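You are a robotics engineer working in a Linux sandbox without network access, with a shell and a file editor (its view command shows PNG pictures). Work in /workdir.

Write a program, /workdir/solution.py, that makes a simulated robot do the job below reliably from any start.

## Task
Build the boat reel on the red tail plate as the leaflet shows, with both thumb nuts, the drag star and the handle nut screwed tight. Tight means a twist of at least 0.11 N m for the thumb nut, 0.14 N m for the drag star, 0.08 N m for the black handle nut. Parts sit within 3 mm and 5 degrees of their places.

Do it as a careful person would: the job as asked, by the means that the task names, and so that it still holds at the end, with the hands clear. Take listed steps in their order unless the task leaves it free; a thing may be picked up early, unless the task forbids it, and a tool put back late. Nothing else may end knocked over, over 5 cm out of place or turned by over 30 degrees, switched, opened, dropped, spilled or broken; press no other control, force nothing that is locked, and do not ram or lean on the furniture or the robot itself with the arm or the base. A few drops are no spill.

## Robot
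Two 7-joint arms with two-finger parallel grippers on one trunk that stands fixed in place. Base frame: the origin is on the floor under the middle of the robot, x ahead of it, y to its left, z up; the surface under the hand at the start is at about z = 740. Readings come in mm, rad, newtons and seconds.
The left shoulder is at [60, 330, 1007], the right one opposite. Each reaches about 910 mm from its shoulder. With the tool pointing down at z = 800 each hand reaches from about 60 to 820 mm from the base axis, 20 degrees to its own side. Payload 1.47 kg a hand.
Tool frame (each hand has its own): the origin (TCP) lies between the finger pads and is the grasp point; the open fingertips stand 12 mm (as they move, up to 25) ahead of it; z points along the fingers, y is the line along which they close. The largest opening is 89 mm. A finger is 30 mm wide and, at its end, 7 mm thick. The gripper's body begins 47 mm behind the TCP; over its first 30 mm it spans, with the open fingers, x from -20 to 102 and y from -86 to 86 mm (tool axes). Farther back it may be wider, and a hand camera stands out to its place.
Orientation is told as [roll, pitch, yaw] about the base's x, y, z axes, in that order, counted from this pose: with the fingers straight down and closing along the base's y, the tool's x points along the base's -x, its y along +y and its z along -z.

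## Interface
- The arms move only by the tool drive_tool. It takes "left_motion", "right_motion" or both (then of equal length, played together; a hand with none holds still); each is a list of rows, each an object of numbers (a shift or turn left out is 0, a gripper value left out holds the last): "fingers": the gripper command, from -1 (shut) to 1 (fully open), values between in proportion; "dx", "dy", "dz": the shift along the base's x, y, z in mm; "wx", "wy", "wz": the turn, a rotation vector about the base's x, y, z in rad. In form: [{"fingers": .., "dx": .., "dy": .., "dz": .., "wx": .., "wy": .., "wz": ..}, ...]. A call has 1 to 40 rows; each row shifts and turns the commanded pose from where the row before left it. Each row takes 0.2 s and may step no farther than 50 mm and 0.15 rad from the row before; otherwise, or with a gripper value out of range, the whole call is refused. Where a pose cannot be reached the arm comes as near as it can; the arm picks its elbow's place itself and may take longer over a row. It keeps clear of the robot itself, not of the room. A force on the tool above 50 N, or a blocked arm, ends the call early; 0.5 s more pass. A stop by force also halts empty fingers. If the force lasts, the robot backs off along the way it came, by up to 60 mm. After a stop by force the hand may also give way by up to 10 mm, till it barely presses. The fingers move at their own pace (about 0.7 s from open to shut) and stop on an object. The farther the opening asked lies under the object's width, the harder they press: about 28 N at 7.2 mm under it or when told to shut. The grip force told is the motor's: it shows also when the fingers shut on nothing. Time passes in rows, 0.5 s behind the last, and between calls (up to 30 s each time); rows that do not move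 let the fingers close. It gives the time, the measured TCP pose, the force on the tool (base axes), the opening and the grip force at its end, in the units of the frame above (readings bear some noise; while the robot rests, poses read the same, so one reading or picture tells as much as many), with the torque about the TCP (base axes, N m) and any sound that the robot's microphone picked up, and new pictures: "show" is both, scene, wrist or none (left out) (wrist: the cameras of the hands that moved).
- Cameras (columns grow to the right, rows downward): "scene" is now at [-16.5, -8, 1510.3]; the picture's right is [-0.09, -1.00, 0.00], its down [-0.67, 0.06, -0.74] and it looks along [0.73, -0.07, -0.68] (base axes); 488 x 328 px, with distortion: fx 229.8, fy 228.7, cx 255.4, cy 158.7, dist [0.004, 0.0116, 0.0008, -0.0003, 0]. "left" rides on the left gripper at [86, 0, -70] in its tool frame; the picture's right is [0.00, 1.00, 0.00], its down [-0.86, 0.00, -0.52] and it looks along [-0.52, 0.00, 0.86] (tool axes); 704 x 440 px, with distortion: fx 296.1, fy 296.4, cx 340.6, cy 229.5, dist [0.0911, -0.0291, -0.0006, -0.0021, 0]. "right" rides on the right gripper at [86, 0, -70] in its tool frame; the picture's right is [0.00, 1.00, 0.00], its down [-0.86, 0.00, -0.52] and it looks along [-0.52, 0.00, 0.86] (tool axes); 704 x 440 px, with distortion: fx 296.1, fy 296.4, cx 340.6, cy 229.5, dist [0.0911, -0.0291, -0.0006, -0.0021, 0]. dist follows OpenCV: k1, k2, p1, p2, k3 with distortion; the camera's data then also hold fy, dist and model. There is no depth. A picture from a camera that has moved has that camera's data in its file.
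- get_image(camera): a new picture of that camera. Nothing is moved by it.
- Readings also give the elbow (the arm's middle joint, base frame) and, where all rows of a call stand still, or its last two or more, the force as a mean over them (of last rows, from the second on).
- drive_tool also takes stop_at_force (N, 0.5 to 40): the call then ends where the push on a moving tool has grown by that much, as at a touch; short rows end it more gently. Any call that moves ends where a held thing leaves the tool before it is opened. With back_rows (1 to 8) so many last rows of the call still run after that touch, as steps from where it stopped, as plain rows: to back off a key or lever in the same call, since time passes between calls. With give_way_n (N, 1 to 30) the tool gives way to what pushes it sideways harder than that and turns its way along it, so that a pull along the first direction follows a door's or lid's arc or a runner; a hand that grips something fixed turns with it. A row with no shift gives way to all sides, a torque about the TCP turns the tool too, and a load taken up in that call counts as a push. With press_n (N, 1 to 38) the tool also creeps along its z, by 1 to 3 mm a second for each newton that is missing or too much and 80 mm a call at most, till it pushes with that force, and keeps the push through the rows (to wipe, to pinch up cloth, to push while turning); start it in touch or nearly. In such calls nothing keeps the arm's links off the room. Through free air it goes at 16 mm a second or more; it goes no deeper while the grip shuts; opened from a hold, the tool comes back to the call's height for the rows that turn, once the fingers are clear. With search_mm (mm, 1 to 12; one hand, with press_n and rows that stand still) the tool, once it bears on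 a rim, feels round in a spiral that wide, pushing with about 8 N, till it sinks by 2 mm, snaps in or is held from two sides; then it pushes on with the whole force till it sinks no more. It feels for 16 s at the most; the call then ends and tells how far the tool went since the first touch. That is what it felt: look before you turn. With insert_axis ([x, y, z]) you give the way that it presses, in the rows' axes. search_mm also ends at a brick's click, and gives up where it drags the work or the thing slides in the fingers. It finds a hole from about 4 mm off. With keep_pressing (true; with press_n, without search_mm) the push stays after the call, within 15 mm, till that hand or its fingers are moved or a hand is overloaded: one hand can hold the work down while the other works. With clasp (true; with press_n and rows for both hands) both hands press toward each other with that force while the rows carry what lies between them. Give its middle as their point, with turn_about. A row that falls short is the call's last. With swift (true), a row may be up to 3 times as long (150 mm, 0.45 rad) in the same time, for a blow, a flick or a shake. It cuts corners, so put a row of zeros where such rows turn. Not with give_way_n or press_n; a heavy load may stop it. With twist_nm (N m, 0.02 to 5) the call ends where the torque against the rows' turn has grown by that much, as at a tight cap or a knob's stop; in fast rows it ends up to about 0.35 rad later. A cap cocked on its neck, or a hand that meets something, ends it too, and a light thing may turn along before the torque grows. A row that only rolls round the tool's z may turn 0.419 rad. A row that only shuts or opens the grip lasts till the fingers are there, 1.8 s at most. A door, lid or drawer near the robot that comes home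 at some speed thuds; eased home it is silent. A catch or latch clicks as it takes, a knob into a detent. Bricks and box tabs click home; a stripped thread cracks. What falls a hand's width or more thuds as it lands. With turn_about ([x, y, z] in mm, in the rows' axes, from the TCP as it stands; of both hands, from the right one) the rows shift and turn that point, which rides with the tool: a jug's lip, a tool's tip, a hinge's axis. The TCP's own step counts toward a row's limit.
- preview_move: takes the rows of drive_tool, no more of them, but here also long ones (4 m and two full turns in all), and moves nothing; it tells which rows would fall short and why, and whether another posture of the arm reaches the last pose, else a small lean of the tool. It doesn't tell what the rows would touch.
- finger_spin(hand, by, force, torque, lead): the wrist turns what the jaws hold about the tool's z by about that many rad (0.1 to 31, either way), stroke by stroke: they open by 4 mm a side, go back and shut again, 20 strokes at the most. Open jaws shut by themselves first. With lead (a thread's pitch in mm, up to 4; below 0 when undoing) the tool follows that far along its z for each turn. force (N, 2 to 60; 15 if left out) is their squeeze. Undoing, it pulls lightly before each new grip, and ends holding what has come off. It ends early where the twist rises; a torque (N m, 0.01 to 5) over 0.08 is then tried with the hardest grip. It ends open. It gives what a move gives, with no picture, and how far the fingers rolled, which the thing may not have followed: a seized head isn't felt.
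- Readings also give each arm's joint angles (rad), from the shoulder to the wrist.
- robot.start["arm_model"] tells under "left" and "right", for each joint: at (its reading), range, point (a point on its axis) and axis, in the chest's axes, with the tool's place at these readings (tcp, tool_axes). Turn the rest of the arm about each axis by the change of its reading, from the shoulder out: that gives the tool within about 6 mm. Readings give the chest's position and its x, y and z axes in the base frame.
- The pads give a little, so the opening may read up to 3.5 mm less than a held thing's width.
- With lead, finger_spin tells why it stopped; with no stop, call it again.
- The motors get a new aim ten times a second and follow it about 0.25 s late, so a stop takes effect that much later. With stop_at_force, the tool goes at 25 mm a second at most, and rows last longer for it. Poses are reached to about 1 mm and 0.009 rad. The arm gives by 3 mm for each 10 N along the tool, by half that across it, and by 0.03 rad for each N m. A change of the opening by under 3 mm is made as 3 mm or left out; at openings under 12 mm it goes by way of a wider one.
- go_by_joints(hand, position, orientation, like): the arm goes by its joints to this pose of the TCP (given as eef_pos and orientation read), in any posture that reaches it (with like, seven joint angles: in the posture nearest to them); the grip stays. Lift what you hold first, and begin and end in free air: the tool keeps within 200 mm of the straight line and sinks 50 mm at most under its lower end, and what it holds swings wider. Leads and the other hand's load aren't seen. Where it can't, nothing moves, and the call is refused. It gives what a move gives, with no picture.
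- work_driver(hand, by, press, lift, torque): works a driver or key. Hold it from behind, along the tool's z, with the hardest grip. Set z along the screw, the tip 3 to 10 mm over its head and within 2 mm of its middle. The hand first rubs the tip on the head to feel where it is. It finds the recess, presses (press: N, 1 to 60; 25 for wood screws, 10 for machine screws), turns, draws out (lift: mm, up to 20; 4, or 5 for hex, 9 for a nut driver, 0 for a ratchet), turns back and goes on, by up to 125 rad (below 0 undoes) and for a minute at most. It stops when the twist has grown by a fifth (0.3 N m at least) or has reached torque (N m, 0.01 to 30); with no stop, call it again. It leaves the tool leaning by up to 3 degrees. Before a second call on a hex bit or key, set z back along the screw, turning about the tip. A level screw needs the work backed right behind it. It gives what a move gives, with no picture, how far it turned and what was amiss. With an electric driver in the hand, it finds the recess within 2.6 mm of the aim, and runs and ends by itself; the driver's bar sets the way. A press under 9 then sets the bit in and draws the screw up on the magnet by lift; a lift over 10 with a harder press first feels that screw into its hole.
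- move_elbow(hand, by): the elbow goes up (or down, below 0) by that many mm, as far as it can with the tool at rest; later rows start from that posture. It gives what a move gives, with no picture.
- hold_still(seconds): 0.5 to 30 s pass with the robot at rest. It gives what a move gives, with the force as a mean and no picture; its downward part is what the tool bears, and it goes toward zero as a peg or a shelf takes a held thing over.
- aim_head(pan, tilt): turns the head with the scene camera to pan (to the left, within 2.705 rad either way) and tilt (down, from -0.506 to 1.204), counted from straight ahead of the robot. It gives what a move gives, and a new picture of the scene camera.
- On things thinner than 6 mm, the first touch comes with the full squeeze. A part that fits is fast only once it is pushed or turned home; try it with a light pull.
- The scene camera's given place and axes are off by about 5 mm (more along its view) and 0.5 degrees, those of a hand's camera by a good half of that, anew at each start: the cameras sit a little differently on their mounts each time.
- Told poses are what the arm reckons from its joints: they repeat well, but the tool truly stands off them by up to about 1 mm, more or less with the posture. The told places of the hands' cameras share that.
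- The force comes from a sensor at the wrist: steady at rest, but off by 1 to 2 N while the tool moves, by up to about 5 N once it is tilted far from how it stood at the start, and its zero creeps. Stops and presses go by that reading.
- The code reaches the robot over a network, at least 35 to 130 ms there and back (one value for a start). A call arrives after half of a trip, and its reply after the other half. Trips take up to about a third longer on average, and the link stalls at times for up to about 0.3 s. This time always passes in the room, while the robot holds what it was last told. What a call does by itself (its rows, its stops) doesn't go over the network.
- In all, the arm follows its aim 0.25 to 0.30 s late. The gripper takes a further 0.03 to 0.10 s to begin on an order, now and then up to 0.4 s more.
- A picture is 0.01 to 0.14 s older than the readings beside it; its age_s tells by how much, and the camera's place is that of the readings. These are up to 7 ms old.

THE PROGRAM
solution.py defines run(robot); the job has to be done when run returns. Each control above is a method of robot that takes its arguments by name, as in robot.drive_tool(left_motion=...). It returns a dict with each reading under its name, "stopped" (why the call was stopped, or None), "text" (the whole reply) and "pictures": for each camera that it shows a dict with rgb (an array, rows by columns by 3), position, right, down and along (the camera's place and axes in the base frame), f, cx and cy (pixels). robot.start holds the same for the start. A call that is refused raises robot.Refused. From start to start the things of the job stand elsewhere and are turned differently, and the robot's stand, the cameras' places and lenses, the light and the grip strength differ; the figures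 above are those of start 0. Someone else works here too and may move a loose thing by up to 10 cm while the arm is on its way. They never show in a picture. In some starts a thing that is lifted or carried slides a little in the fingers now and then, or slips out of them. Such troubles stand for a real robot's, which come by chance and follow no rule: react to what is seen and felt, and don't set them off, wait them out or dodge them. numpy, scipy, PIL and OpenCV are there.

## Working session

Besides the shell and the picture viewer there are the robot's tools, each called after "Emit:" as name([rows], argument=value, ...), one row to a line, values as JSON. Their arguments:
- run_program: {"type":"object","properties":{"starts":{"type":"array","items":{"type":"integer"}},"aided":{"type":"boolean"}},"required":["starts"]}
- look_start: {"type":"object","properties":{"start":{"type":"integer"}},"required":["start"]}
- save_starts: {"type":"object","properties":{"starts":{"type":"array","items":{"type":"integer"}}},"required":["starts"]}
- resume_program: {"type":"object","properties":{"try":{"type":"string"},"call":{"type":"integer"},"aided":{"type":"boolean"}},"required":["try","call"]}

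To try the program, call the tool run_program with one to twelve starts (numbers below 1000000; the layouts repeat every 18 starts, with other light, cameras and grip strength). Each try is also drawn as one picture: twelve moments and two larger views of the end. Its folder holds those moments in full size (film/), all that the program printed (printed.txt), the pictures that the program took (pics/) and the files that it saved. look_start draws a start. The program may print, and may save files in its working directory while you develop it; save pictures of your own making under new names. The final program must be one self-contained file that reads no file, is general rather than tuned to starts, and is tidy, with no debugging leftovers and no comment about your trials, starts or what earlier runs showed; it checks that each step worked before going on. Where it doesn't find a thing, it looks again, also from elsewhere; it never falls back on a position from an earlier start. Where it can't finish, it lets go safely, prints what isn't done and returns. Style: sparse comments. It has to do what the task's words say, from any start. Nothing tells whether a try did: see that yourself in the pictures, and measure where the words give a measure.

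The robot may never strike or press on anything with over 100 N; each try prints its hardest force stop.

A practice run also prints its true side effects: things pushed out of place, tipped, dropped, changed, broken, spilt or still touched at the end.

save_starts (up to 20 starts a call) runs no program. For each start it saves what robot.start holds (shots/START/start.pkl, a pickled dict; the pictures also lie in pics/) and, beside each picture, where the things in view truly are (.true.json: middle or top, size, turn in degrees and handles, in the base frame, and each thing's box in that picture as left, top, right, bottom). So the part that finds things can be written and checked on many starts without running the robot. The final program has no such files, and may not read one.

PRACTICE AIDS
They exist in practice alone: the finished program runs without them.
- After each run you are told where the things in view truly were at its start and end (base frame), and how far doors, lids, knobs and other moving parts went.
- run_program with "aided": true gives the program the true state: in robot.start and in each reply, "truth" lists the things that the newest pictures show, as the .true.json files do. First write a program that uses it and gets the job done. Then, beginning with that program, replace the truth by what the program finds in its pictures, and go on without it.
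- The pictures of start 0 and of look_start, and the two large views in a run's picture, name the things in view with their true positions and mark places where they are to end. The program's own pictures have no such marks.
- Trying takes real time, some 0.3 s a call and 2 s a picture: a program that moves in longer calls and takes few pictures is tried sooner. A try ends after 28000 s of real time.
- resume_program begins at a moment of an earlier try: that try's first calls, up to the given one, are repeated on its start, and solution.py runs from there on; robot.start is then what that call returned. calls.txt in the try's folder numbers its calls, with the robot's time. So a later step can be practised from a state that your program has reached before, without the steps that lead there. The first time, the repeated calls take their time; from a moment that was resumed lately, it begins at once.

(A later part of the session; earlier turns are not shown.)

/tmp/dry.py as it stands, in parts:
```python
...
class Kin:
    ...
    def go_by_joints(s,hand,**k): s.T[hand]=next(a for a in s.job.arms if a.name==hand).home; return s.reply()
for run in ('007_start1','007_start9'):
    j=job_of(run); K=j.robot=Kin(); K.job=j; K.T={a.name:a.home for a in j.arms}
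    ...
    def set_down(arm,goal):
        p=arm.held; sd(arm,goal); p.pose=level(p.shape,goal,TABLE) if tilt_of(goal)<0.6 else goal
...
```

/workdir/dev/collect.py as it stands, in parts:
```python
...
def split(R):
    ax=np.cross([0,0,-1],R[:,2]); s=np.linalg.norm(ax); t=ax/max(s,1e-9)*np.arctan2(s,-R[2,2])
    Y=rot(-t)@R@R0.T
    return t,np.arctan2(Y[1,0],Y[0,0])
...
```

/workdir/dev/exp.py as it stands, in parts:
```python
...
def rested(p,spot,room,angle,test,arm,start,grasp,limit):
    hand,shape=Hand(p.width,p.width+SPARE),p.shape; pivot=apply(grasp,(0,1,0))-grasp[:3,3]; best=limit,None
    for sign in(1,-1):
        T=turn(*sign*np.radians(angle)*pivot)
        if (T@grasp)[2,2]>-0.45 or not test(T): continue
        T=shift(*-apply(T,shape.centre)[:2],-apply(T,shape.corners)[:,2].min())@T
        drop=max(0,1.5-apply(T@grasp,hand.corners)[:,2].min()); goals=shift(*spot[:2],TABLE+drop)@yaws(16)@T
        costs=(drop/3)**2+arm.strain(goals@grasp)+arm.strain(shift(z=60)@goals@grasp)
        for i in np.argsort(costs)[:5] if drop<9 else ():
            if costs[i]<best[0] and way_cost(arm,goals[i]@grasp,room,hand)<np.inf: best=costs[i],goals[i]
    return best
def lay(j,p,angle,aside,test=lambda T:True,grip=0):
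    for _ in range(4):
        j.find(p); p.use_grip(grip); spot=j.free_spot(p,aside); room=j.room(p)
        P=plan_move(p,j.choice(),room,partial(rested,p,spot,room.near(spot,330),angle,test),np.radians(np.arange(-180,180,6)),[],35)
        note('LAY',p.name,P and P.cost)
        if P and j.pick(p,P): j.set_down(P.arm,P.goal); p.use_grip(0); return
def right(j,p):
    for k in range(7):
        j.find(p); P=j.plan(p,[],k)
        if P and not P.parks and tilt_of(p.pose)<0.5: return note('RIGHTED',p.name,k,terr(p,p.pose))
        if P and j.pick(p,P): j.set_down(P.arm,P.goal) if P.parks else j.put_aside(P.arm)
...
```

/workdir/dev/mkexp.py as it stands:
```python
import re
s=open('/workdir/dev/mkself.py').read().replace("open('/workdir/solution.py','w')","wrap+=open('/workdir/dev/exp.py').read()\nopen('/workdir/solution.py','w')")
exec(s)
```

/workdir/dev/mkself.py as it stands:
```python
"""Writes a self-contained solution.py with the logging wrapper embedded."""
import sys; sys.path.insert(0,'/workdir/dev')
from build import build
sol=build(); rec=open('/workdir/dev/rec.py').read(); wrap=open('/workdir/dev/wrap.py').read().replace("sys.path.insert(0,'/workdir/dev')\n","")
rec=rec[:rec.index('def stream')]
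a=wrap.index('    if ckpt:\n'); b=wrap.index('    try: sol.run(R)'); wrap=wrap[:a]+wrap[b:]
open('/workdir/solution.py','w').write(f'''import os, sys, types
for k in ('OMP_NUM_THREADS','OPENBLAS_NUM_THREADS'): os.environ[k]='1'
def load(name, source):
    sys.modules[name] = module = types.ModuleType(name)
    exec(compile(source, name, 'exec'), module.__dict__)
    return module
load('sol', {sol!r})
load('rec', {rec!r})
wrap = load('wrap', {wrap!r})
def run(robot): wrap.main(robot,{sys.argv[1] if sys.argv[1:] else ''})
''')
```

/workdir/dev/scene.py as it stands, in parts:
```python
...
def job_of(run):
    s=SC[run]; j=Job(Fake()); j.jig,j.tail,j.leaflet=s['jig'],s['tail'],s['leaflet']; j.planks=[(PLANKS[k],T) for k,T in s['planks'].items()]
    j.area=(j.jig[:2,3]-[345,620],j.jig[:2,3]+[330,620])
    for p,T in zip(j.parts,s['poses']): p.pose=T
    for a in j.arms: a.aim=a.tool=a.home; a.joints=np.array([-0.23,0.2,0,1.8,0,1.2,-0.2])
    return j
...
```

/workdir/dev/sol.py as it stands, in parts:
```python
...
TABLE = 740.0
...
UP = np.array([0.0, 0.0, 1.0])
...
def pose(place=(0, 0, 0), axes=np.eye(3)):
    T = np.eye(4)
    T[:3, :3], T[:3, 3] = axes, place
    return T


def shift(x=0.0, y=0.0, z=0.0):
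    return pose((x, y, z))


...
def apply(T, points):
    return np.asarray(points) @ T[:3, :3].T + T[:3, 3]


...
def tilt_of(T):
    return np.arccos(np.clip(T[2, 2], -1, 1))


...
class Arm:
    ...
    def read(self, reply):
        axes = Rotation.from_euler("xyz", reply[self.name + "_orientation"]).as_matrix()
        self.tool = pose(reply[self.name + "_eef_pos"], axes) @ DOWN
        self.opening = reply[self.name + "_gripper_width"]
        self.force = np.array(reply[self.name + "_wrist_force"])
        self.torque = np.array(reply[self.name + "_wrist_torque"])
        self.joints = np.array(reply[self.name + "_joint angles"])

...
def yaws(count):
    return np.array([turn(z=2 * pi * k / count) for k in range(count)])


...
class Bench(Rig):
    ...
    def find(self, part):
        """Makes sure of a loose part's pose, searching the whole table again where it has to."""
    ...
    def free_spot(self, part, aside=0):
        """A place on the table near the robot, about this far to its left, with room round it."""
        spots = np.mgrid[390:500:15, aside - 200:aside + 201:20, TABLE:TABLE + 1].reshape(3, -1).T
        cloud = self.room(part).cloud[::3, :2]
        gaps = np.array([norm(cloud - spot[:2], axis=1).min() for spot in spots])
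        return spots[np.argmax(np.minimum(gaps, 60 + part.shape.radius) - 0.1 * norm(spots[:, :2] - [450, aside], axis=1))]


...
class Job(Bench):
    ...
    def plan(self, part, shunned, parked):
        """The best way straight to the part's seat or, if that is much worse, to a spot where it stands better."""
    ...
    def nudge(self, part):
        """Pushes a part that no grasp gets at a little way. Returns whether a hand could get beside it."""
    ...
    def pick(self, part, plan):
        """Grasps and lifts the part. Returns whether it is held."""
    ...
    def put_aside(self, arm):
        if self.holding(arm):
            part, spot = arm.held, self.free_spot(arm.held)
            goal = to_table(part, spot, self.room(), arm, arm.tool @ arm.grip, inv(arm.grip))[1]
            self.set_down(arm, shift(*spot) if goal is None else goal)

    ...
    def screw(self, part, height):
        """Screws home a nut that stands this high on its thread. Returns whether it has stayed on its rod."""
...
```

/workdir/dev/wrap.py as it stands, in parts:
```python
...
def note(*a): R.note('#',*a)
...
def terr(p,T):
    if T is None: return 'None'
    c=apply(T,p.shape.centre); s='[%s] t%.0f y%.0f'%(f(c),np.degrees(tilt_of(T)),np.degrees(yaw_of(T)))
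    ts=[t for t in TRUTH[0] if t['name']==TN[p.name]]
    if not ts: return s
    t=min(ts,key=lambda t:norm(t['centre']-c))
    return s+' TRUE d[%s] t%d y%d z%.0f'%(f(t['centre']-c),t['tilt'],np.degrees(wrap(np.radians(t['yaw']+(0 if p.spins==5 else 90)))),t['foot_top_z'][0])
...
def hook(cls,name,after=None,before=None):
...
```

```bash
cd /workdir; python3 - <<'E'
s=open('dev/exp.py').read()
s=s.replace("goals=shift(*spot[:2],TABLE+drop)@yaws(16)@T\n","goals=shift(*spot[:2],spot[2]+drop)@yaws(16)@T\n        if spot[2]>TABLE: goals=goals[abs(goals[:,1,2])>0.85]\n")
s=s.replace("def lay(j,p,angle,aside,test=lambda T:True,grip=0):","def lay(j,p,angle,aside,test=lambda T:True,grip=0,at=None):").replace("spot=j.free_spot(p,aside); room","spot=j.free_spot(p,aside) if at is None else at; room")
s=s.replace("SCEN={","""hook(Job,'nudge',lambda r,b,t,j,p:note('NUDGE',r,terr(p,p.pose)))
def channel(j):
    p=j.parts[8]; right(j,p)
    for x in (-25,20):
        lay(j,p,90,0,at=apply(j.jig,(x,-86,0))*[1,1,0]+(TABLE+12)*UP)
        for k in range(5):
            j.find(p); P=j.plan(p,[],0)
            if P: break
            j.nudge(p)
        if P and j.pick(p,P): j.set_down(P.arm,P.goal) if P.parks else j.put_aside(P.arm)
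        right(j,p)
SCEN={133:channel,""")
open('dev/exp.py','w').write(s)
E
python3 dev/mkexp.py ""; python3 -c "
import solution; print('ok')"; cp -r src dev/src_031
cat > /tmp/dry2.py <<'E'
# crash check of the new paths on a kinematic fake
exec(open('/tmp/dry.py').read().split("for run in (")[0])
j=job_of('007_start1'); K=j.robot=Kin(); K.job=j; K.T={a.name:a.home for a in j.arms}
j.refit_reel=lambda *a:None; j.refit_grip=lambda *a:None; j.find=lambda p:None
sol.refine=lambda s,T,*a,**k:T; sol.edge_fit=lambda *a:(1,99)
p=j.parts[7]; p.pose=shift(450,0,740); K.width=27; P=j.plan(p,[],0); print('washer',j.pick(p,P)); j.put_aside(P.arm); print(p.pose[:3,3])
print('nudge',j.nudge(p),p.pose[:3,3])
for q in j.parts[:10]: q.pose=j.tail@q.seat; j.built.append(q)
p=j.parts[10]; K.width=18; p.pose=j.tail@p.seat; print('screw',j.screw(p,0),p.tracked,p.pose[:3,3],tilt_of(p.pose))
E
python3 /tmp/dry2.py
```

```text
ok
washer True
[405.   20.  739.5]
nudge True [426.45   2.   739.5 ]
screw False True [450.    0.  748.5] 3.141590285195652
```

Emit:
run_program(starts=[135,129,132,133,134,136,138,141,142], aided=true)

```text
start 135: the program ran to its end; ended at 809 s after 342 calls; force stops 0; side effects: none; picture: runs/031_start135/film.png
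truly, at the start (base frame, mm): yellow spool middle [551.0, 94.0, 761.0], turned -42.0 degrees; frame pillar middle [706.0, 94.0, 774.0], turned -178.0 degrees; frame pillar middle [719.0, 38.0, 762.0], turned 88.0 degrees; reel foot middle [625.0, 262.0, 774.0], turned 45.0 degrees; bridge plate middle [756.0, 270.0, 794.0], turned -90.0 degrees; steel pinion middle [705.0, 427.0, 746.0], turned -46.0 degrees; brass main gear middle [813.0, -96.0, 744.0], turned -55.0 degrees; black drag washer middle [642.0, -190.0, 760.0], turned -90.0 degrees; brass spacer middle [549.0, -192.0, 750.0], turned 47.0 degrees; red side cover middle [754.0, -217.0, 767.0], turned -90.0 degrees; crank handle middle [745.0, -395.0, 769.0], turned -90.0 degrees; thumb nut middle [681.0, -488.0, 745.0], turned 115.0 degrees; drag star middle [914.0, -300.0, 744.0], turned -82.0 degrees; black handle nut middle [578.0, -330.0, 748.0], turned -170.0 degrees; tail plate middle [690.0, -56.0, 797.0], turned -90.0 degrees; frame board middle [710.0, 195.0, 758.0], turned -90.0 degrees
truly, at the end (base frame, mm): yellow spool middle [551.0, 94.0, 761.0], turned -42.0 degrees; reel foot middle [691.0, -13.0, 788.0], turned -91.0 degrees; bridge plate middle [690.0, -50.0, 845.0], turned -90.0 degrees; brass main gear middle [813.0, -96.0, 744.0], turned -55.0 degrees; black drag washer middle [642.0, -190.0, 760.0], turned -90.0 degrees; brass spacer middle [549.0, -192.0, 750.0], turned 47.0 degrees; red side cover middle [690.0, -51.0, 829.0], turned -91.0 degrees; crank handle middle [745.0, -395.0, 769.0], turned -90.0 degrees; thumb nut middle [681.0, -488.0, 745.0], turned 115.0 degrees; thumb nut middle [651.0, -50.0, 839.0], turned 68.0 degrees; drag star middle [914.0, -300.0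, 744.0], turned -82.0 degrees; black handle nut middle [578.0, -330.0, 748.0], turned -170.0 degrees; drive board middle [710.0, -295.0, 751.0], turned -90.0 degrees; frame board middle [710.0, 195.0, 758.0], turned -90.0 degrees
The reel is built.

start 129: the program ran to its end; ended at 153 s after 49 calls; force stops 0; side effects: none; picture: runs/031_start129/film.png
truly, at the start (base frame, mm): yellow spool middle [568.0, 58.0, 761.0], turned -17.0 degrees; frame pillar middle [862.0, 235.0, 762.0], turned 142.0 degrees; frame pillar middle [703.0, 134.0, 774.0], turned 135.0 degrees; reel foot middle [586.0, 234.0, 762.0], turned 149.0 degrees; bridge plate middle [756.0, 320.0, 794.0], turned -90.0 degrees; brass main gear middle [719.0, 175.0, 756.0], turned -13.0 degrees; black drag washer middle [642.0, -140.0, 760.0], turned -90.0 degrees; brass spacer middle [729.0, -95.0, 755.0], turned -156.0 degrees; red side cover middle [637.0, -431.0, 755.0], turned 2.0 degrees; crank handle middle [745.0, -345.0, 769.0], turned -90.0 degrees; thumb nut middle [776.0, -142.0, 757.0], turned 142.0 degrees; thumb nut middle [577.0, -155.0, 745.0], turned 160.0 degrees; drag star middle [668.0, -242.0, 756.0], turned -129.0 degrees; black handle nut middle [806.0, -269.0, 760.0], turned -6.0 degrees; drive board middle [710.0, -245.0, 751.0], turned -90.0 degrees; tail plate middle [690.0, -6.0, 797.0], turned -90.0 degrees
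truly, at the end (base frame, mm): yellow spool middle [568.0, 58.0, 761.0], turned -17.0 degrees; frame pillar middle [703.0, 134.0, 774.0], turned 135.0 degrees; reel foot middle [691.0, 38.0, 788.0], turned -91.0 degrees; bridge plate middle [756.0, 320.0, 794.0], turned -90.0 degrees; brass main gear middle [719.0, 175.0, 756.0], turned -13.0 degrees; black drag washer middle [642.0, -140.0, 760.0], turned -90.0 degrees; brass spacer middle [729.0, -95.0, 755.0], turned -156.0 degrees; red side cover middle [637.0, -431.0, 755.0], turned 2.0 degrees; crank handle middle [745.0, -345.0, 769.0], turned -90.0 degrees; thumb nut middle [577.0, -155.0, 745.0], turned 160.0 degrees; drag star middle [668.0, -242.0, 756.0], turned -129.0 degrees; black handle nut middle [806.0, -269.0, 760.0], turned -6.0 degrees; frame board middle [710.0, 245.0, 758.0], turned -90.0 degrees; drive board middle [710.0, -245.0, 751.0], turned -90.0 degrees
The reel is built.

start 132: the program ran to its end; ended at 289 s after 113 calls; force stops 0; side effects: none; picture: runs/031_start132/film.png
truly, at the start (base frame, mm): yellow spool middle [556.0, 417.0, 761.0], turned 136.0 degrees; frame pillar middle [633.0, 154.0, 774.0], turned 12.0 degrees; frame pillar middle [535.0, 56.0, 762.0], turned 140.0 degrees; reel foot middle [522.0, 291.0, 762.0], turned -130.0 degrees; bridge plate middle [706.0, 320.0, 794.0], turned -90.0 degrees; steel pinion middle [793.0, 77.0, 746.0], turned 179.0 degrees; brass main gear middle [726.0, 199.0, 756.0], turned -23.0 degrees; black drag washer middle [592.0, -140.0, 760.0], turned -90.0 degrees; brass spacer middle [771.0, 16.0, 750.0], turned 33.0 degrees; red side cover middle [704.0, -167.0, 767.0], turned -90.0 degrees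; crank handle middle [695.0, -345.0, 769.0], turned -90.0 degrees; thumb nut middle [519.0, -198.0, 745.0], turned 112.0 degrees; thumb nut middle [607.0, -425.0, 745.0], turned 141.0 degrees; drag star middle [605.0, -265.0, 756.0], turned 18.0 degrees; black handle nut middle [786.0, -90.0, 748.0], turned -95.0 degrees; frame board middle [660.0, 245.0, 758.0], turned -90.0 degrees
truly, at the end (base frame, mm): yellow spool middle [556.0, 417.0, 761.0], turned 136.0 degrees; frame pillar middle [633.0, 154.0, 774.0], turned 12.0 degrees; frame pillar middle [535.0, 56.0, 762.0], turned 140.0 degrees; reel foot middle [522.0, 291.0, 762.0], turned -130.0 degrees; bridge plate middle [706.0, 320.0, 794.0], turned -90.0 degrees; brass main gear middle [726.0, 199.0, 756.0], turned -23.0 degrees; black drag washer middle [436.0, -220.0, 741.0], turned -176.0 degrees; brass spacer middle [771.0, 16.0, 750.0], turned 33.0 degrees; red side cover middle [704.0, -167.0, 767.0], turned -90.0 degrees; crank handle middle [695.0, -345.0, 769.0], turned -90.0 degrees; thumb nut middle [519.0, -198.0, 745.0], turned 112.0 degrees; thumb nut middle [607.0, -425.0, 745.0], turned 141.0 degrees; drag star middle [605.0, -265.0, 756.0], turned 18.0 degrees; frame board middle [660.0, 245.0, 758.0], turned -90.0 degrees; drive board middle [660.0, -245.0, 751.0], turned -90.0 degrees
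The reel is built.

start 133: the program ran to its end; ended at 534 s after 167 calls; force stops 0; side effects: none; picture: runs/031_start133/film.png
truly, at the start (base frame, mm): yellow spool middle [505.0, -153.0, 761.0], turned 161.0 degrees; frame pillar middle [692.0, 84.0, 774.0], turned 24.0 degrees; frame pillar middle [774.0, -97.0, 762.0], turned -144.0 degrees; reel foot middle [503.0, 236.0, 762.0], turned -118.0 degrees; bridge plate middle [687.0, 231.0, 794.0], turned -85.0 degrees; steel pinion middle [765.0, -146.0, 746.0], turned -125.0 degrees; brass main gear middle [803.0, 179.0, 744.0], turned 71.0 degrees; black drag washer middle [594.0, -231.0, 760.0], turned -89.0 degrees; brass spacer middle [517.0, -281.0, 750.0], turned 90.0 degrees; red side cover middle [712.0, -330.0, 767.0], turned -173.0 degrees; crank handle middle [702.0, -433.0, 769.0], turned -89.0 degrees; thumb nut middle [603.0, -527.0, 745.0], turned -114.0 degrees; thumb nut middle [683.0, -218.0, 757.0], turned 57.0 degrees; black handle nut middle [549.0, -459.0, 749.0], turned -95.0 degrees; frame board middle [647.0, 153.0, 758.0], turned -85.0 degrees; tail plate middle [640.0, -106.0, 797.0], turned -90.0 degrees
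truly, at the end (base frame, mm): yellow spool middle [505.0, -153.0, 761.0], turned 161.0 degrees; frame pillar middle [692.0, 84.0, 774.0], turned 24.0 degrees; frame pillar middle [774.0, -97.0, 762.0], turned -144.0 degrees; reel foot middle [503.0, 236.0, 762.0], turned -118.0 degrees; bridge plate middle [687.0, 231.0, 794.0], turned -85.0 degrees; steel pinion middle [765.0, -146.0, 746.0], turned -125.0 degrees; brass main gear middle [803.0, 179.0, 744.0], turned 71.0 degrees; black drag washer middle [594.0, -232.0, 760.0], turned -89.0 degrees; brass spacer middle [614.0, -184.0, 749.0], turned 171.0 degrees; red side cover middle [712.0, -331.0, 767.0], turned -173.0 degrees; crank handle middle [702.0, -434.0, 769.0], turned -89.0 degrees; thumb nut middle [603.0, -527.0, 745.0], turned -114.0 degrees; thumb nut middle [683.0, -218.0, 757.0], turned 57.0 degrees; drag star middle [753.0, -525.0, 744.0], turned 13.0 degrees; black handle nut middle [549.0, -459.0, 749.0], turned -95.0 degrees; drive board middle [665.0, -335.0, 751.0], turned -89.0 degrees
The reel is built.

start 134: the program ran to its end; ended at 280 s after 114 calls; force stops 0; side effects: none; picture: runs/031_start134/film.png
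truly, at the start (base frame, mm): yellow spool middle [547.0, 512.0, 761.0], turned 87.0 degrees; frame pillar middle [685.0, 95.0, 762.0], turned -114.0 degrees; frame pillar middle [731.0, 183.0, 762.0], turned 127.0 degrees; reel foot middle [476.0, 449.0, 762.0], turned 165.0 degrees; bridge plate middle [656.0, 420.0, 794.0], turned -90.0 degrees; steel pinion middle [483.0, 544.0, 746.0], turned 20.0 degrees; brass main gear middle [707.0, 276.0, 756.0], turned 30.0 degrees; black drag washer middle [542.0, -40.0, 760.0], turned -90.0 degrees; brass spacer middle [554.0, -317.0, 750.0], turned -151.0 degrees; red side cover middle [752.0, -183.0, 761.0], turned -91.0 degrees; crank handle middle [645.0, -245.0, 769.0], turned -90.0 degrees; thumb nut middle [730.0, 95.0, 745.0], turned 54.0 degrees; thumb nut middle [468.0, -153.0, 745.0], turned 174.0 degrees; drag star middle [790.0, -299.0, 744.0], turned 74.0 degrees; black handle nut middle [460.0, 0.0, 748.0], turned 35.0 degrees; tail plate middle [590.0, 94.0, 797.0], turned -90.0 degrees
truly, at the end (base frame, mm): yellow spool middle [547.0, 512.0, 761.0], turned 87.0 degrees; reel foot middle [476.0, 449.0, 762.0], turned 165.0 degrees; bridge plate middle [656.0, 420.0, 794.0], turned -90.0 degrees; brass main gear middle [707.0, 276.0, 756.0], turned 30.0 degrees; black drag washer middle [435.0, -238.0, 741.0], turned -122.0 degrees; brass spacer middle [554.0, -317.0, 750.0], turned -151.0 degrees; red side cover middle [752.0, -183.0, 761.0], turned -90.0 degrees; crank handle middle [645.0, -245.0, 769.0], turned -90.0 degrees; thumb nut middle [730.0, 95.0, 745.0], turned 54.0 degrees; thumb nut middle [468.0, -153.0, 745.0], turned 174.0 degrees; drag star middle [790.0, -299.0, 744.0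], turned 74.0 degrees; black handle nut middle [460.0, 0.0, 748.0], turned 35.0 degrees; frame board middle [610.0, 345.0, 758.0], turned -90.0 degrees; drive board middle [610.0, -145.0, 751.0], turned -90.0 degrees; tail plate middle [590.0, 94.0, 797.0], turned -90.0 degrees; reel jig middle [590.0, 100.0, 751.0], turned -90.0 degrees
The reel is built.

start 136: the program ran to its end; ended at 218 s after 81 calls; force stops 0; side effects: none; picture: runs/031_start136/film.png
truly, at the start (base frame, mm): yellow spool middle [443.0, 51.0, 761.0], turned 59.0 degrees; frame pillar middle [498.0, 349.0, 762.0], turned 126.0 degrees; frame pillar middle [473.0, 296.0, 762.0], turned 140.0 degrees; reel foot middle [622.0, 140.0, 774.0], turned -149.0 degrees; bridge plate middle [656.0, 270.0, 794.0], turned -90.0 degrees; steel pinion middle [429.0, 125.0, 746.0], turned 166.0 degrees; brass main gear middle [666.0, 404.0, 744.0], turned -28.0 degrees; black drag washer middle [542.0, -190.0, 760.0], turned -90.0 degrees; brass spacer middle [693.0, -330.0, 762.0], turned -31.0 degrees; red side cover middle [635.0, -199.0, 767.0], turned -172.0 degrees; crank handle middle [645.0, -395.0, 769.0], turned -90.0 degrees; thumb nut middle [560.0, -346.0, 757.0], turned -79.0 degrees; thumb nut middle [582.0, -481.0, 745.0], turned -81.0 degrees; drag star middle [704.0, -461.0, 744.0], turned -14.0 degrees; black handle nut middle [477.0, -237.0, 748.0], turned -173.0 degrees; frame board middle [610.0, 195.0, 758.0], turned -90.0 degrees
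truly, at the end (base frame, mm): yellow spool middle [443.0, 51.0, 761.0], turned 59.0 degrees; frame pillar middle [473.0, 296.0, 762.0], turned 140.0 degrees; reel foot middle [622.0, 140.0, 774.0], turned -149.0 degrees; bridge plate middle [656.0, 270.0, 794.0], turned -90.0 degrees; brass main gear middle [666.0, 404.0, 744.0], turned -28.0 degrees; black drag washer middle [542.0, -190.0, 760.0], turned -90.0 degrees; red side cover middle [635.0, -199.0, 767.0], turned -172.0 degrees; crank handle middle [392.0, -81.0, 757.0], turned -136.0 degrees; thumb nut middle [559.0, -346.0, 757.0], turned -79.0 degrees; thumb nut middle [582.0, -481.0, 745.0], turned -81.0 degrees; drag star middle [704.0, -461.0, 744.0], turned -14.0 degrees; black handle nut middle [477.0, -237.0, 748.0], turned -173.0 degrees; drive board middle [610.0, -295.0, 751.0], turned -90.0 degrees; frame board middle [610.0, 195.0, 758.0], turned -90.0 degrees
The reel is built.

start 138: the program ran to its end; ended at 384 s after 129 calls; force stops 0; side effects: none; picture: runs/031_start138/film.png
truly, at the start (base frame, mm): yellow spool middle [545.0, 74.0, 761.0], turned 169.0 degrees; frame pillar middle [686.0, 56.0, 774.0], turned 86.0 degrees; frame pillar middle [707.0, 13.0, 774.0], turned -93.0 degrees; reel foot middle [618.0, 29.0, 774.0], turned -153.0 degrees; bridge plate middle [723.0, 208.0, 794.0], turned -90.0 degrees; steel pinion middle [516.0, 3.0, 746.0], turned 119.0 degrees; brass main gear middle [492.0, 211.0, 744.0], turned -31.0 degrees; black drag washer middle [592.0, -240.0, 760.0], turned -90.0 degrees; brass spacer middle [780.0, -340.0, 750.0], turned -161.0 degrees; red side cover middle [715.0, -243.0, 767.0], turned 92.0 degrees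; crank handle middle [695.0, -445.0, 769.0], turned -90.0 degrees; thumb nut middle [506.0, -59.0, 745.0], turned -180.0 degrees; thumb nut middle [541.0, -373.0, 745.0], turned 97.0 degrees; drag star middle [499.0, -150.0, 744.0], turned -17.0 degrees; black handle nut middle [790.0, -456.0, 748.0], turned -112.0 degrees; frame board middle [677.0, 133.0, 758.0], turned -90.0 degrees
truly, at the end (base frame, mm): yellow spool middle [545.0, 74.0, 761.0], turned 169.0 degrees; frame pillar middle [686.0, 56.0, 774.0], turned 86.0 degrees; reel foot middle [618.0, 29.0, 774.0], turned -153.0 degrees; bridge plate middle [723.0, 208.0, 794.0], turned -90.0 degrees; brass main gear middle [492.0, 211.0, 744.0], turned -31.0 degrees; black drag washer middle [592.0, -240.0, 760.0], turned -90.0 degrees; red side cover middle [715.0, -243.0, 767.0], turned 92.0 degrees; crank handle middle [695.0, -445.0, 769.0], turned -90.0 degrees; thumb nut middle [433.0, -1.0, 745.0], turned -176.0 degrees; drag star middle [499.0, -150.0, 744.0], turned -17.0 degrees; drive board middle [660.0, -345.0, 751.0], turned -90.0 degrees; frame board middle [677.0, 133.0, 758.0], turned -90.0 degrees; tail plate middle [640.0, -106.0, 797.0], turned -90.0 degrees; reel jig middle [640.0, -100.0, 751.0], turned -90.0 degrees
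The reel is built.

start 141: the program ran to its end; ended at 301 s after 108 calls; force stops 0; side effects: none; picture: runs/031_start141/film.png
truly, at the start (base frame, mm): yellow spool middle [510.0, 45.0, 761.0], turned -164.0 degrees; frame pillar middle [660.0, 495.0, 762.0], turned 89.0 degrees; frame pillar middle [528.0, 275.0, 762.0], turned 180.0 degrees; reel foot middle [498.0, 210.0, 762.0], turned -133.0 degrees; bridge plate middle [728.0, 424.0, 794.0], turned -94.0 degrees; steel pinion middle [686.0, 196.0, 746.0], turned -173.0 degrees; brass main gear middle [769.0, 72.0, 744.0], turned -43.0 degrees; black drag washer middle [594.0, -34.0, 760.0], turned -88.0 degrees; brass spacer middle [655.0, -340.0, 750.0], turned 70.0 degrees; red side cover middle [559.0, -303.0, 761.0], turned -8.0 degrees; crank handle middle [703.0, -236.0, 769.0], turned -88.0 degrees; thumb nut middle [696.0, -75.0, 757.0], turned 58.0 degrees; thumb nut middle [709.0, -38.0, 757.0], turned 139.0 degrees; drag star middle [424.0, 2.0, 744.0], turned 104.0 degrees; black handle nut middle [532.0, -152.0, 748.0], turned -145.0 degrees; tail plate middle [640.0, 94.0, 797.0], turned -90.0 degrees
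truly, at the end (base frame, mm): yellow spool middle [510.0, 45.0, 761.0], turned -164.0 degrees; frame pillar middle [602.0, 100.0, 788.0], turned -161.0 degrees; reel foot middle [641.0, 137.0, 788.0], turned -90.0 degrees; bridge plate middle [641.0, 100.0, 845.0], turned -90.0 degrees; steel pinion middle [641.0, 99.0, 820.0], turned -18.0 degrees; brass main gear middle [769.0, 72.0, 744.0], turned -43.0 degrees; black drag washer middle [594.0, -34.0, 760.0], turned -88.0 degrees; brass spacer middle [655.0, -340.0, 750.0], turned 70.0 degrees; red side cover middle [559.0, -303.0, 761.0], turned -8.0 degrees; crank handle middle [703.0, -236.0, 769.0], turned -88.0 degrees; thumb nut middle [696.0, -75.0, 757.0], turned 58.0 degrees; drag star middle [424.0, 2.0, 744.0], turned 104.0 degrees; black handle nut middle [532.0, -152.0, 748.0], turned -145.0 degrees; frame board middle [678.0, 352.0, 758.0], turned -94.0 degrees; drive board middle [665.0, -137.0, 751.0], turned -88.0 degrees; tail plate middle [640.0, 94.0, 797.0], turned -90.0 degrees
The reel is built.

start 142: the program ran to its end; ended at 257 s after 85 calls; force stops 0; side effects: none; picture: runs/031_start142/film.png
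truly, at the start (base frame, mm): yellow spool middle [524.0, 524.0, 761.0], turned -121.0 degrees; frame pillar middle [580.0, 305.0, 774.0], turned 14.0 degrees; frame pillar middle [474.0, 208.0, 762.0], turned 142.0 degrees; reel foot middle [474.0, 318.0, 762.0], turned -89.0 degrees; bridge plate middle [656.0, 420.0, 794.0], turned -90.0 degrees; steel pinion middle [663.0, 235.0, 758.0], turned 155.0 degrees; brass main gear middle [821.0, 361.0, 744.0], turned 89.0 degrees; black drag washer middle [542.0, -40.0, 760.0], turned -90.0 degrees; brass spacer middle [707.0, 145.0, 750.0], turned 178.0 degrees; red side cover middle [671.0, -50.0, 767.0], turned 92.0 degrees; crank handle middle [645.0, -245.0, 769.0], turned -90.0 degrees; thumb nut middle [486.0, 163.0, 745.0], turned -136.0 degrees; thumb nut middle [469.0, -93.0, 745.0], turned -172.0 degrees; drag star middle [718.0, -182.0, 754.0], turned -132.0 degrees; black handle nut middle [497.0, -335.0, 748.0], turned -99.0 degrees; frame board middle [610.0, 345.0, 758.0], turned -90.0 degrees
truly, at the end (base frame, mm): yellow spool middle [524.0, 524.0, 761.0], turned -121.0 degrees; frame pillar middle [580.0, 305.0, 774.0], turned 14.0 degrees; frame pillar middle [496.0, 189.0, 746.0], turned -130.0 degrees; reel foot middle [474.0, 318.0, 762.0], turned -89.0 degrees; bridge plate middle [656.0, 420.0, 794.0], turned -90.0 degrees; brass main gear middle [821.0, 361.0, 744.0], turned 89.0 degrees; black drag washer middle [542.0, -40.0, 760.0], turned -90.0 degrees; brass spacer middle [707.0, 145.0, 750.0], turned 178.0 degrees; red side cover middle [684.0, -68.0, 767.0], turned 102.0 degrees; crank handle middle [645.0, -245.0, 769.0], turned -90.0 degrees; thumb nut middle [469.0,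 -93.0, 745.0], turned -172.0 degrees; drag star middle [454.0, -234.0, 744.0], turned -73.0 degrees; black handle nut middle [497.0, -335.0, 748.0], turned -99.0 degrees; frame board middle [610.0, 345.0, 758.0], turned -90.0 degrees; drive board middle [610.0, -145.0, 751.0], turned -90.0 degrees; reel jig middle [591.0, 98.0, 751.0], turned -89.0 degrees
The reel is built.
```

```bash
cd /workdir; ev(){ grep '^#' runs/031_start$1/log.txt | grep -v "^#    \|stroke \|peck\|REEL\|TIGHTEN\|CAUGHT\|LIES\|SURVEY" | cut -c1-${2:-150}; }; for n in 132 134; do echo == $n; ev $n | grep -v "GRIP\|LAY"; done; for n in 136 129; do echo == $n; ev $n; done
```

```text
== 132
# INSPECT 1s drag washer True [591.6 -139.8 760.9] t2 y26 TRUE d[0.4 -0.2 -0.9] t0 y0 z759
# PICK True
# PINCH 3.5
# INSPECT 1s drag washer True [449.5 99.9 741.5] t0 y33 TRUE d[0.5 0.1 -0.5] t0 y31 z740
# PICK True
# PINCH 3.5
# INSPECT 0s drag washer True [434.9 -220.2 741.5] t0 y25 TRUE d[1.1 0.2 -0.5] t0 y33 z740
# PICK True
# PINCH 3.5
# INSPECT 1s drag washer True [451.7 219.9 741.5] t0 y39 TRUE d[0.3 0.1 -0.5] t0 y-6 z740
# PICK True
# PINCH 3.5
# INSPECT 1s drag washer True [434.9 -220.1 741.4] t0 y-8 TRUE d[1.1 0.1 -0.4] t0 y-66 z740
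# PICK True
# PINCH 3.5
# INSPECT 1s drag washer True [450.4 220.4 741.5] t0 y48 TRUE d[0.6 -0.4 -0.5] t0 y-108 z740
# PICK True
# END cpu 39
== 134
# INSPECT 1s drag washer True [542.3 -40.1 760.2] t3 y95 TRUE d[-0.3 0.1 -0.2] t0 y0 z759
# PICK True
# PINCH 5
# INSPECT 0s drag washer True [435.7 98.5 741.5] t0 y15 TRUE d[-0.7 0.5 -0.5] t0 y31 z740
# PICK True
# PINCH 5
# INSPECT 1s drag washer True [434.9 -240.3 741.4] t0 y163 TRUE d[-0.9 0.3 -0.4] t0 y2 z740
# PICK True
# PINCH 2.5
# INSPECT 0s drag washer True [434.1 220.9 741.4] t0 y-29 TRUE d[-1.1 1.1 -0.4] t0 y45 z740
# PICK True
# PINCH 2.5
# INSPECT 0s drag washer True [434.2 -239.6 741.5] t0 y70 TRUE d[-0.2 1.6 -0.5] t0 y18 z740
# PICK True
# PINCH 2.5
# INSPECT 1s drag washer True [433.7 219.8 741.5] t0 y118 TRUE d[-0.7 1.2 -0.5] t0 y52 z740
# PICK True
# END cpu 38
== 136
# INSPECT 1s crank True [643.8 -394.3 768.8] t0 y0 TRUE d[1.2 -0.7 0.2] t0 y0 z752
# LAY crank 1.777413882899151
# PICK True
# GO FAILED [432 -84 808 ln43 sp545 ro0.3] 0.14 0.38 0.23 1.96 -0.79 1.22 1.39
# INSPECT 1s crank False [587.0 -336.5 776.5] t8 y15 TRUE d[0.0 -1.5 -2.5] t7 y15 z752
# INSPECT 1s crank True [587.0 -337.3 776.5] t7 y15 TRUE d[0.0 -0.7 -2.5] t7 y15 z752
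# PLAN 0s crank right  c-0.2 [597 -335 784 ln2 sp471 ro0.3] [587 -73 885 ln5 sp505 ro-0.5] goal z859 t0 tipz 1.0
# RIGHTED crank 0 [587.0 -337.3 776.5] t7 y15 TRUE d[0.0 -0.7 -2.5] t7 y15 z752
# INSPECT 1s crank True [586.8 -337.5 776.2] t7 y15 TRUE d[0.2 -0.5 -2.2] t7 y15 z752
# LAY crank 2.0644171872149344
# PICK True
# GRIP moved -0.5 -0.7 -0.0 -0.0 0.0 -0.2 e0.51 n102 [389.0 -149.4 785.9] t85 y-59 TRUE d[-1.0 -0.6 -1.9] t88 y22 z763
# INSPECT 1s crank True [389.1 -151.5 749.9] t89 y-59 TRUE d[-0.1 -0.5 -0.9] t92 y111 z739
# PLAN 3s crank left PARK c9.1 [383 -109 774 ln47 sp530 ro-2.2] [345 -86 779 ln42 sp547 ro-0.6] goal z746 t0 tipz 15.0
# PICK True
# GRIP moved 0.1 -0.0 0.0 -0.0 -0.0 -0.1 e0.48 n134 [391.5 -80.2 788.0] t0 y-23 TRUE d[0.5 1.2 -3.0] t2 y-22 z767
# INSPECT 1s crank True [390.2 -78.1 756.8] t0 y-23 TRUE d[0.8 -0.9 0.2] t0 y-24 z740
# PLAN 0s crank left  c0.2 [401 -83 768 ln0 sp459 ro0.5] [589 -73 887 ln0 sp602 ro0.7] goal z859 t0 tipz 3.0
# RIGHTED crank 1 [390.2 -78.1 756.8] t0 y-23 TRUE d[0.8 -0.9 0.2] t0 y-24 z740
# PLAN 0s crank left  c0.2 [401 -83 768 ln0 sp459 ro0.5] [589 -73 887 ln0 sp602 ro0.7] goal z859 t0 tipz 3.0
# PICK True
# GRIP moved -0.0 0.0 0.0 -0.0 -0.0 0.0 e0.00 n0 [389.3 -79.2 792.0] t0 y-24 TRUE d[1.7 0.2 -35.0] t0 y-24 z740
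# GRIP moved -0.4 -0.3 0.0 -0.0 -0.0 -0.1 e0.63 n136 [389.5 -80.4 781.8] t0 y-45 TRUE d[1.5 0.4 0.2] t0 y-45 z765
# END cpu 40
== 129
# INSPECT 1s foot True [586.9 232.6 762.0] t0 y-120 TRUE d[-0.9 1.4 -0.0] t0 y-121 z740
# LAY foot None
# INSPECT 1s foot True [586.6 232.6 762.0] t0 y-121 TRUE d[-0.6 1.4 -0.0] t0 y-121 z740
# LAY foot None
# INSPECT 1s foot True [586.7 233.0 762.0] t0 y-120 TRUE d[-0.7 1.0 -0.0] t0 y-121 z740
# LAY foot None
# INSPECT 1s foot True [586.7 232.7 762.0] t0 y-121 TRUE d[-0.7 1.3 -0.0] t0 y-121 z740
# LAY foot None
# FIT foot call 33
# INSPECT 1s foot True [586.7 232.6 762.0] t0 y-121 TRUE d[-0.7 1.4 -0.0] t0 y-121 z740
# PLAN 0s foot left  c1.9 [584 234 796 ln0 sp458 ro-0.4] [690 34 823 ln0 sp623 ro2.0] goal z767 t0 tipz 33.0
# PICK True
# GRIP moved 0.3 -0.3 0.0 -0.0 -0.0 -0.2 e0.67 n185 [691.0 37.9 846.3] t0 y-0 TRUE d[-0.0 1.1 -0.3] t0 y0 z824
# INSERT True h-0.4
# HEIGHT -0.5433141326127497 [690.7 37.7 788.4] t0 y0 TRUE d[0.3 0.3 -0.4] t0 y0 z766
# END cpu 30
```

```bash
cd /workdir; ev(){ grep '^#' runs/031_start$1/log.txt | grep -v "^#    \|stroke \|peck\|REEL\|TIGHTEN\|CAUGHT\|LIES\|SURVEY\|GRIP" | cut -c1-${2:-150}; }; for n in 142 138 133; do echo == $n; ev $n; done
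```

```text
== 142
# INSPECT 1s drag star True [720.6 -181.7 754.1] t23 y-64 TRUE d[-2.6 -0.3 -0.1] t23 y-132 z735
# INSPECT 1s drag star True [720.0 -178.6 754.0] t158 y83 TRUE d[-2.0 -3.4 -0.0] t23 y-132 z735
# PLAN 7s drag star right PARK c7.1 [711 -172 776 ln36 sp529 ro-1.3] [423 19 781 ln42 sp576 ro0.5] goal z764 t84 tipz -0.0
# PICK True
# INSPECT 1s drag star True [419.7 -30.7 744.5] t0 y121 TRUE d[2.3 -3.3 -0.5] t0 y-22 z740
# PLAN 0s drag star right  c0.8 [420 -39 765 ln0 sp387 ro0.8] [588 71 871 ln0 sp598 ro0.6] goal z846 t0 tipz 3.0
# RIGHTED drag star 1 [419.7 -30.7 744.5] t0 y121 TRUE d[2.3 -3.3 -0.5] t0 y-22 z740
# INSPECT 0s drag star True [419.6 -30.9 744.5] t0 y121 TRUE d[2.4 -3.1 -0.5] t0 y-22 z740
# INSPECT 1s drag star True [421.9 -30.9 744.5] t180 y49 TRUE d[0.1 -3.1 -0.5] t0 y-22 z740
# PLAN 6s drag star right PARK c11.8 [419 -30 769 ln36 sp406 ro-1.0] [366 250 766 ln60 sp551 ro-2.1] goal z770 t84 tipz -2.0
# PICK True
# REACH ['1.36 0.94 0.01 1.49 -1.30 1.11 2.33']
# REACH ['1.37 0.92 0.02 1.50 -1.29 1.13 2.33']
# REACH ['1.37 0.92 0.02 1.50 -1.29 1.13 2.32']
# REACH []
# INSPECT 1s drag star True [419.2 229.3 744.5] t0 y-148 TRUE d[3.8 0.7 -0.5] t0 y-4 z740
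# PLAN 0s drag star right  c0.7 [415 227 764 ln0 sp585 ro-0.5] [588 71 870 ln0 sp598 ro0.7] goal z846 t0 tipz 2.0
# RIGHTED drag star 1 [419.2 229.3 744.5] t0 y-148 TRUE d[3.8 0.7 -0.5] t0 y-4 z740
# INSPECT 0s drag star True [419.4 231.1 744.5] t0 y140 TRUE d[3.6 -1.1 -0.5] t0 y-4 z740
# INSPECT 1s drag star True [421.5 228.5 744.5] t180 y-76 TRUE d[1.5 1.5 -0.5] t0 y-4 z740
# PLAN 6s drag star left PARK c13.4 [422 228 768 ln36 sp290 ro1.0] [397 -250 766 ln60 sp545 ro2.1] goal z770 t84 tipz -1.0
# PICK True
# REACH ['-1.04 -1.15 2.17 1.69 -0.37 0.57 1.87']
# REACH ['-1.03 -1.11 2.15 1.71 -0.37 0.58 1.85']
# REACH []
# INSPECT 1s drag star True [451.9 -231.3 744.5] t0 y143 TRUE d[2.1 -2.7 -0.5] t0 y-73 z740
# PLAN 0s drag star left  c0.8 [448 -228 764 ln0 sp604 ro0.3] [584 76 870 ln0 sp518 ro0.7] goal z846 t0 tipz 2.0
# RIGHTED drag star 1 [451.9 -231.3 744.5] t0 y143 TRUE d[2.1 -2.7 -0.5] t0 y-73 z740
# END cpu 54
== 138
# INSPECT 1s thumb nut True [540.7 -373.6 744.8] t0 y164 TRUE d[0.3 0.6 0.2] t0 y-173 z740
# INSPECT 1s thumb nut True [540.5 -374.0 744.8] t180 y4 TRUE d[0.5 1.0 0.2] t0 y-173 z740
# PLAN 6s thumb nut right PARK c19.4 [540 -374 767 ln0 sp407 ro0.1] [435 0 766 ln0 sp424 ro-0.1] goal z750 t180 tipz 8.0
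# PICK True
# INSPECT 0s thumb nut True [436.2 0.8 744.8] t180 y62 TRUE d[0.8 0.2 0.2] t0 y-135 z740
# PLAN 7s thumb nut right PARK c14.4 [444 0 769 ln18 sp490 ro-0.6] [434 252 767 ln60 sp592 ro2.0] goal z755 t102 tipz 4.0
# PICK True
# INSPECT 1s thumb nut True [419.0 265.3 750.0] t91 y36 TRUE d[1.0 0.7 -1.0] t90 y-54 z738
# PLAN 2s thumb nut left PARK c9.4 [411 277 771 ln13 sp249 ro2.0] [424 -5 771 ln48 sp404 ro2.2] goal z744 t30 tipz 13.0
# PICK True
# INSPECT 1s thumb nut True [431.8 -1.5 744.8] t0 y172 TRUE d[1.2 0.5 0.2] t180 y131 z740
# PLAN 1s thumb nut right  c1.3 [432 -1 767 ln0 sp420 ro-0.3] [679 -100 862 ln0 sp593 ro0.7] goal z835 t0 tipz 2.0
# RIGHTED thumb nut 3 [431.8 -1.5 744.8] t0 y172 TRUE d[1.2 0.5 0.2] t180 y131 z740
# INSPECT 1s thumb nut True [431.9 -1.6 744.8] t0 y53 TRUE d[1.1 0.6 0.2] t180 y131 z740
# INSPECT 1s thumb nut True [431.9 -1.7 744.8] t180 y26 TRUE d[1.1 0.7 0.2] t180 y131 z740
# PLAN 7s thumb nut left PARK c16.4 [434 8 770 ln48 sp399 ro-2.2] [446 -20 771 ln30 sp574 ro-0.2] goal z757 t102 tipz -4.0
# PICK True
# INSPECT 1s thumb nut True [437.3 -2.6 749.2] t89 y-146 TRUE d[0.7 0.6 -0.2] t90 y119 z737
# PLAN 3s thumb nut right PARK c5.7 [432 7 771 ln11 sp439 ro1.2] [423 5 769 ln48 sp404 ro-2.2] goal z745 t30 tipz 11.0
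# PICK True
# INSPECT 1s thumb nut True [431.0 0.6 744.8] t0 y-112 TRUE d[1.0 0.4 0.2] t0 y-79 z740
# PLAN 1s thumb nut right  c0.6 [431 1 767 ln0 sp421 ro-0.1] [679 -100 862 ln0 sp593 ro0.7] goal z835 t0 tipz 2.0
# RIGHTED thumb nut 2 [431.0 0.6 744.8] t0 y-112 TRUE d[1.0 0.4 0.2] t0 y-79 z740
# INSPECT 1s thumb nut True [431.2 0.8 744.8] t0 y112 TRUE d[0.8 0.2 0.2] t0 y-79 z740
# INSPECT 1s thumb nut True [430.9 0.4 744.8] t180 y-2 TRUE d[1.1 0.6 0.2] t0 y-79 z740
# PLAN 8s thumb nut right PARK c16.5 [423 5 770 ln48 sp424 ro-2.3] [444 21 771 ln30 sp568 ro0.3] goal z757 t102 tipz -4.0
# PICK True
# INSPECT 1s thumb nut True [434.9 3.5 749.4] t89 y160 TRUE d[0.1 0.5 -0.4] t90 y68 z738
# PLAN 3s thumb nut left PARK c5.4 [432 -4 771 ln11 sp445 ro-1.0] [422 -5 769 ln48 sp404 ro2.2] goal z747 t30 tipz 8.0
# PICK True
# INSPECT 1s thumb nut True [432.6 -1.4 744.8] t0 y-117 TRUE d[0.4 0.4 0.2] t180 y-86 z740
# PLAN 1s thumb nut right  c1.4 [433 -1 767 ln0 sp421 ro-0.9] [679 -100 862 ln0 sp593 ro0.7] goal z835 t0 tipz 2.0
# RIGHTED thumb nut 2 [432.6 -1.4 744.8] t0 y-117 TRUE d[0.4 0.4 0.2] t180 y-86 z740
# END cpu 77
== 133
# INSPECT 1s spacer True [517.9 -281.2 750.5] t0 y-158 TRUE d[-0.9 0.2 -0.5] t0 y-180 z740
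# PLAN 0s spacer right  c-0.3 [518 -281 771 ln0 sp385 ro0.0] [641 -123 856 ln0 sp549 ro-0.1] goal z825 t0 tipz 5.5
# RIGHTED spacer 0 [517.9 -281.2 750.5] t0 y-158 TRUE d[-0.9 0.2 -0.5] t0 y-180 z740
# INSPECT 1s spacer True [517.9 -281.3 750.5] t0 y-16 TRUE d[-0.9 0.3 -0.5] t0 y-180 z740
# LAY spacer 3.9498703280576524
# PICK True
# INSPECT 1s spacer True [615.5 -189.1 749.6] t105 y175 TRUE d[-0.5 2.1 0.4] t105 y-85 z733
# PLAN NONE
# NUDGE True [553.5 -178.0 749.4] t105 y175 TRUE d[61.5 -9.0 0.6] t105 y-85 z733
# INSPECT 1s spacer False [610.3 -184.6 750.1] t106 y-5 TRUE d[-1.3 0.6 -1.1] t105 y-89 z733
# INSPECT 1s spacer True [610.4 -184.8 749.8] t103 y-169 TRUE d[-1.4 0.8 -0.8] t105 y-89 z733
# PLAN NONE
# NUDGE True [638.4 -184.6 749.6] t103 y-169 TRUE d[-29.4 0.6 -0.6] t105 y-89 z733
# INSPECT 1s spacer True [620.7 -183.4 757.3] t0 y123 TRUE d[1.3 0.4 -7.3] t105 y-86 z735
# PLAN 1s spacer right  c0.6 [618 -185 780 ln0 sp501 ro0.3] [638 -124 858 ln0 sp547 ro-0.1] goal z825 t0 tipz 8.0
# PICK False
# INSPECT 1s spacer True [628.2 -184.2 754.9] t27 y48 TRUE d[1.8 -3.8 -5.9] t105 y-63 z733
# PLAN 1s spacer right  c1.6 [626 -186 782 ln25 sp499 ro-1.1] [644 -136 859 ln50 sp565 ro-1.1] goal z825 t0 tipz 18.0
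# RIGHTED spacer 0 [628.2 -184.2 754.9] t27 y48 TRUE d[1.8 -3.8 -5.9] t105 y-63 z733
# INSPECT 1s spacer True [630.8 -189.0 750.0] t105 y62 TRUE d[-0.8 1.0 -1.0] t105 y-63 z733
# LAY spacer None
# INSPECT 1s spacer True [631.0 -189.2 750.0] t104 y57 TRUE d[-1.0 1.2 -1.0] t105 y-63 z733
# LAY spacer None
# INSPECT 1s spacer True [630.8 -188.9 749.9] t103 y-150 TRUE d[-0.8 0.9 -0.9] t105 y-63 z733
# LAY spacer None
# INSPECT 1s spacer True [630.8 -189.1 750.1] t103 y-130 TRUE d[-0.8 1.1 -1.1] t105 y-63 z733
# LAY spacer None
# INSPECT 1s spacer True [630.7 -188.7 749.7] t105 y-149 TRUE d[-0.7 0.7 -0.7] t105 y-63 z733
# PLAN NONE
# NUDGE True [595.0 -188.9 750.8] t105 y-149 TRUE d[35.0 0.9 -1.8] t105 y-63 z733
# INSPECT 1s spacer True [624.3 -185.8 750.1] t104 y11 TRUE d[-1.3 0.8 -1.1] t105 y-71 z731
# PLAN NONE
# NUDGE True [560.3 -186.0 750.2] t104 y11 TRUE d[62.7 1.0 -1.2] t105 y-71 z731
# INSPECT 1s spacer False [618.5 -188.0 749.7] t104 y7 TRUE d[-1.5 1.0 0.3] t105 y-89 z731
# INSPECT 1s spacer True [618.1 -188.8 749.9] t107 y-7 TRUE d[-1.1 1.8 0.1] t105 y-89 z731
# PLAN NONE
# NUDGE True [554.2 -189.0 750.9] t107 y-7 TRUE d[62.8 2.0 -0.9] t105 y-89 z731
# INSPECT 1s spacer False [615.8 -187.2 749.7] t106 y34 TRUE d[-0.8 0.2 0.3] t105 y-99 z731
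# INSPECT 1s spacer True [615.8 -188.7 750.0] t108 y15 TRUE d[-0.8 1.7 -0.0] t105 y-99 z731
# PLAN NONE
# NUDGE True [552.9 -178.2 749.5] t108 y15 TRUE d[62.1 -8.8 0.5] t105 y-99 z731
# INSPECT 2s spacer False [615.5 -185.9 749.9] t106 y178 TRUE d[-1.5 0.9 -0.9] t105 y-99 z731
# INSPECT 1s spacer True [615.5 -186.4 750.0] t103 y107 TRUE d[-1.5 1.4 -1.0] t105 y-99 z731
# PLAN NONE
# NUDGE True [552.6 -186.4 750.3] t103 y107 TRUE d[61.4 1.4 -1.3] t105 y-99 z731
# INSPECT 1s spacer False [615.0 -185.2 747.8] t110 y-153 TRUE d[-1.0 1.2 1.2] t105 y-99 z731
# INSPECT 1s spacer True [614.2 -183.8 749.6] t105 y-167 TRUE d[-0.2 -0.2 -0.6] t105 y-99 z731
# PLAN NONE
# INSPECT 1s spacer True [614.5 -185.4 749.7] t106 y-38 TRUE d[-0.5 1.4 -0.7] t105 y-99 z731
# PLAN NONE
# INSPECT 1s spacer True [614.4 -185.2 749.6] t104 y121 TRUE d[-0.4 1.2 -0.6] t105 y-99 z731
# PLAN NONE
# INSPECT 1s spacer True [614.6 -184.3 750.1] t105 y-172 TRUE d[-0.6 0.3 -1.1] t105 y-99 z731
# PLAN NONE
# INSPECT 1s spacer True [614.5 -184.8 750.4] t111 y27 TRUE d[-0.5 0.8 -1.4] t105 y-99 z731
# PLAN NONE
# INSPECT 1s spacer True [613.8 -183.5 749.7] t104 y7 TRUE d[0.2 -0.5 -0.7] t105 y-99 z731
# PLAN NONE
# INSPECT 1s spacer True [614.3 -185.0 749.8] t103 y-165 TRUE d[-0.3 1.0 -0.8] t105 y-99 z731
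# PLAN NONE
# END cpu 91
```

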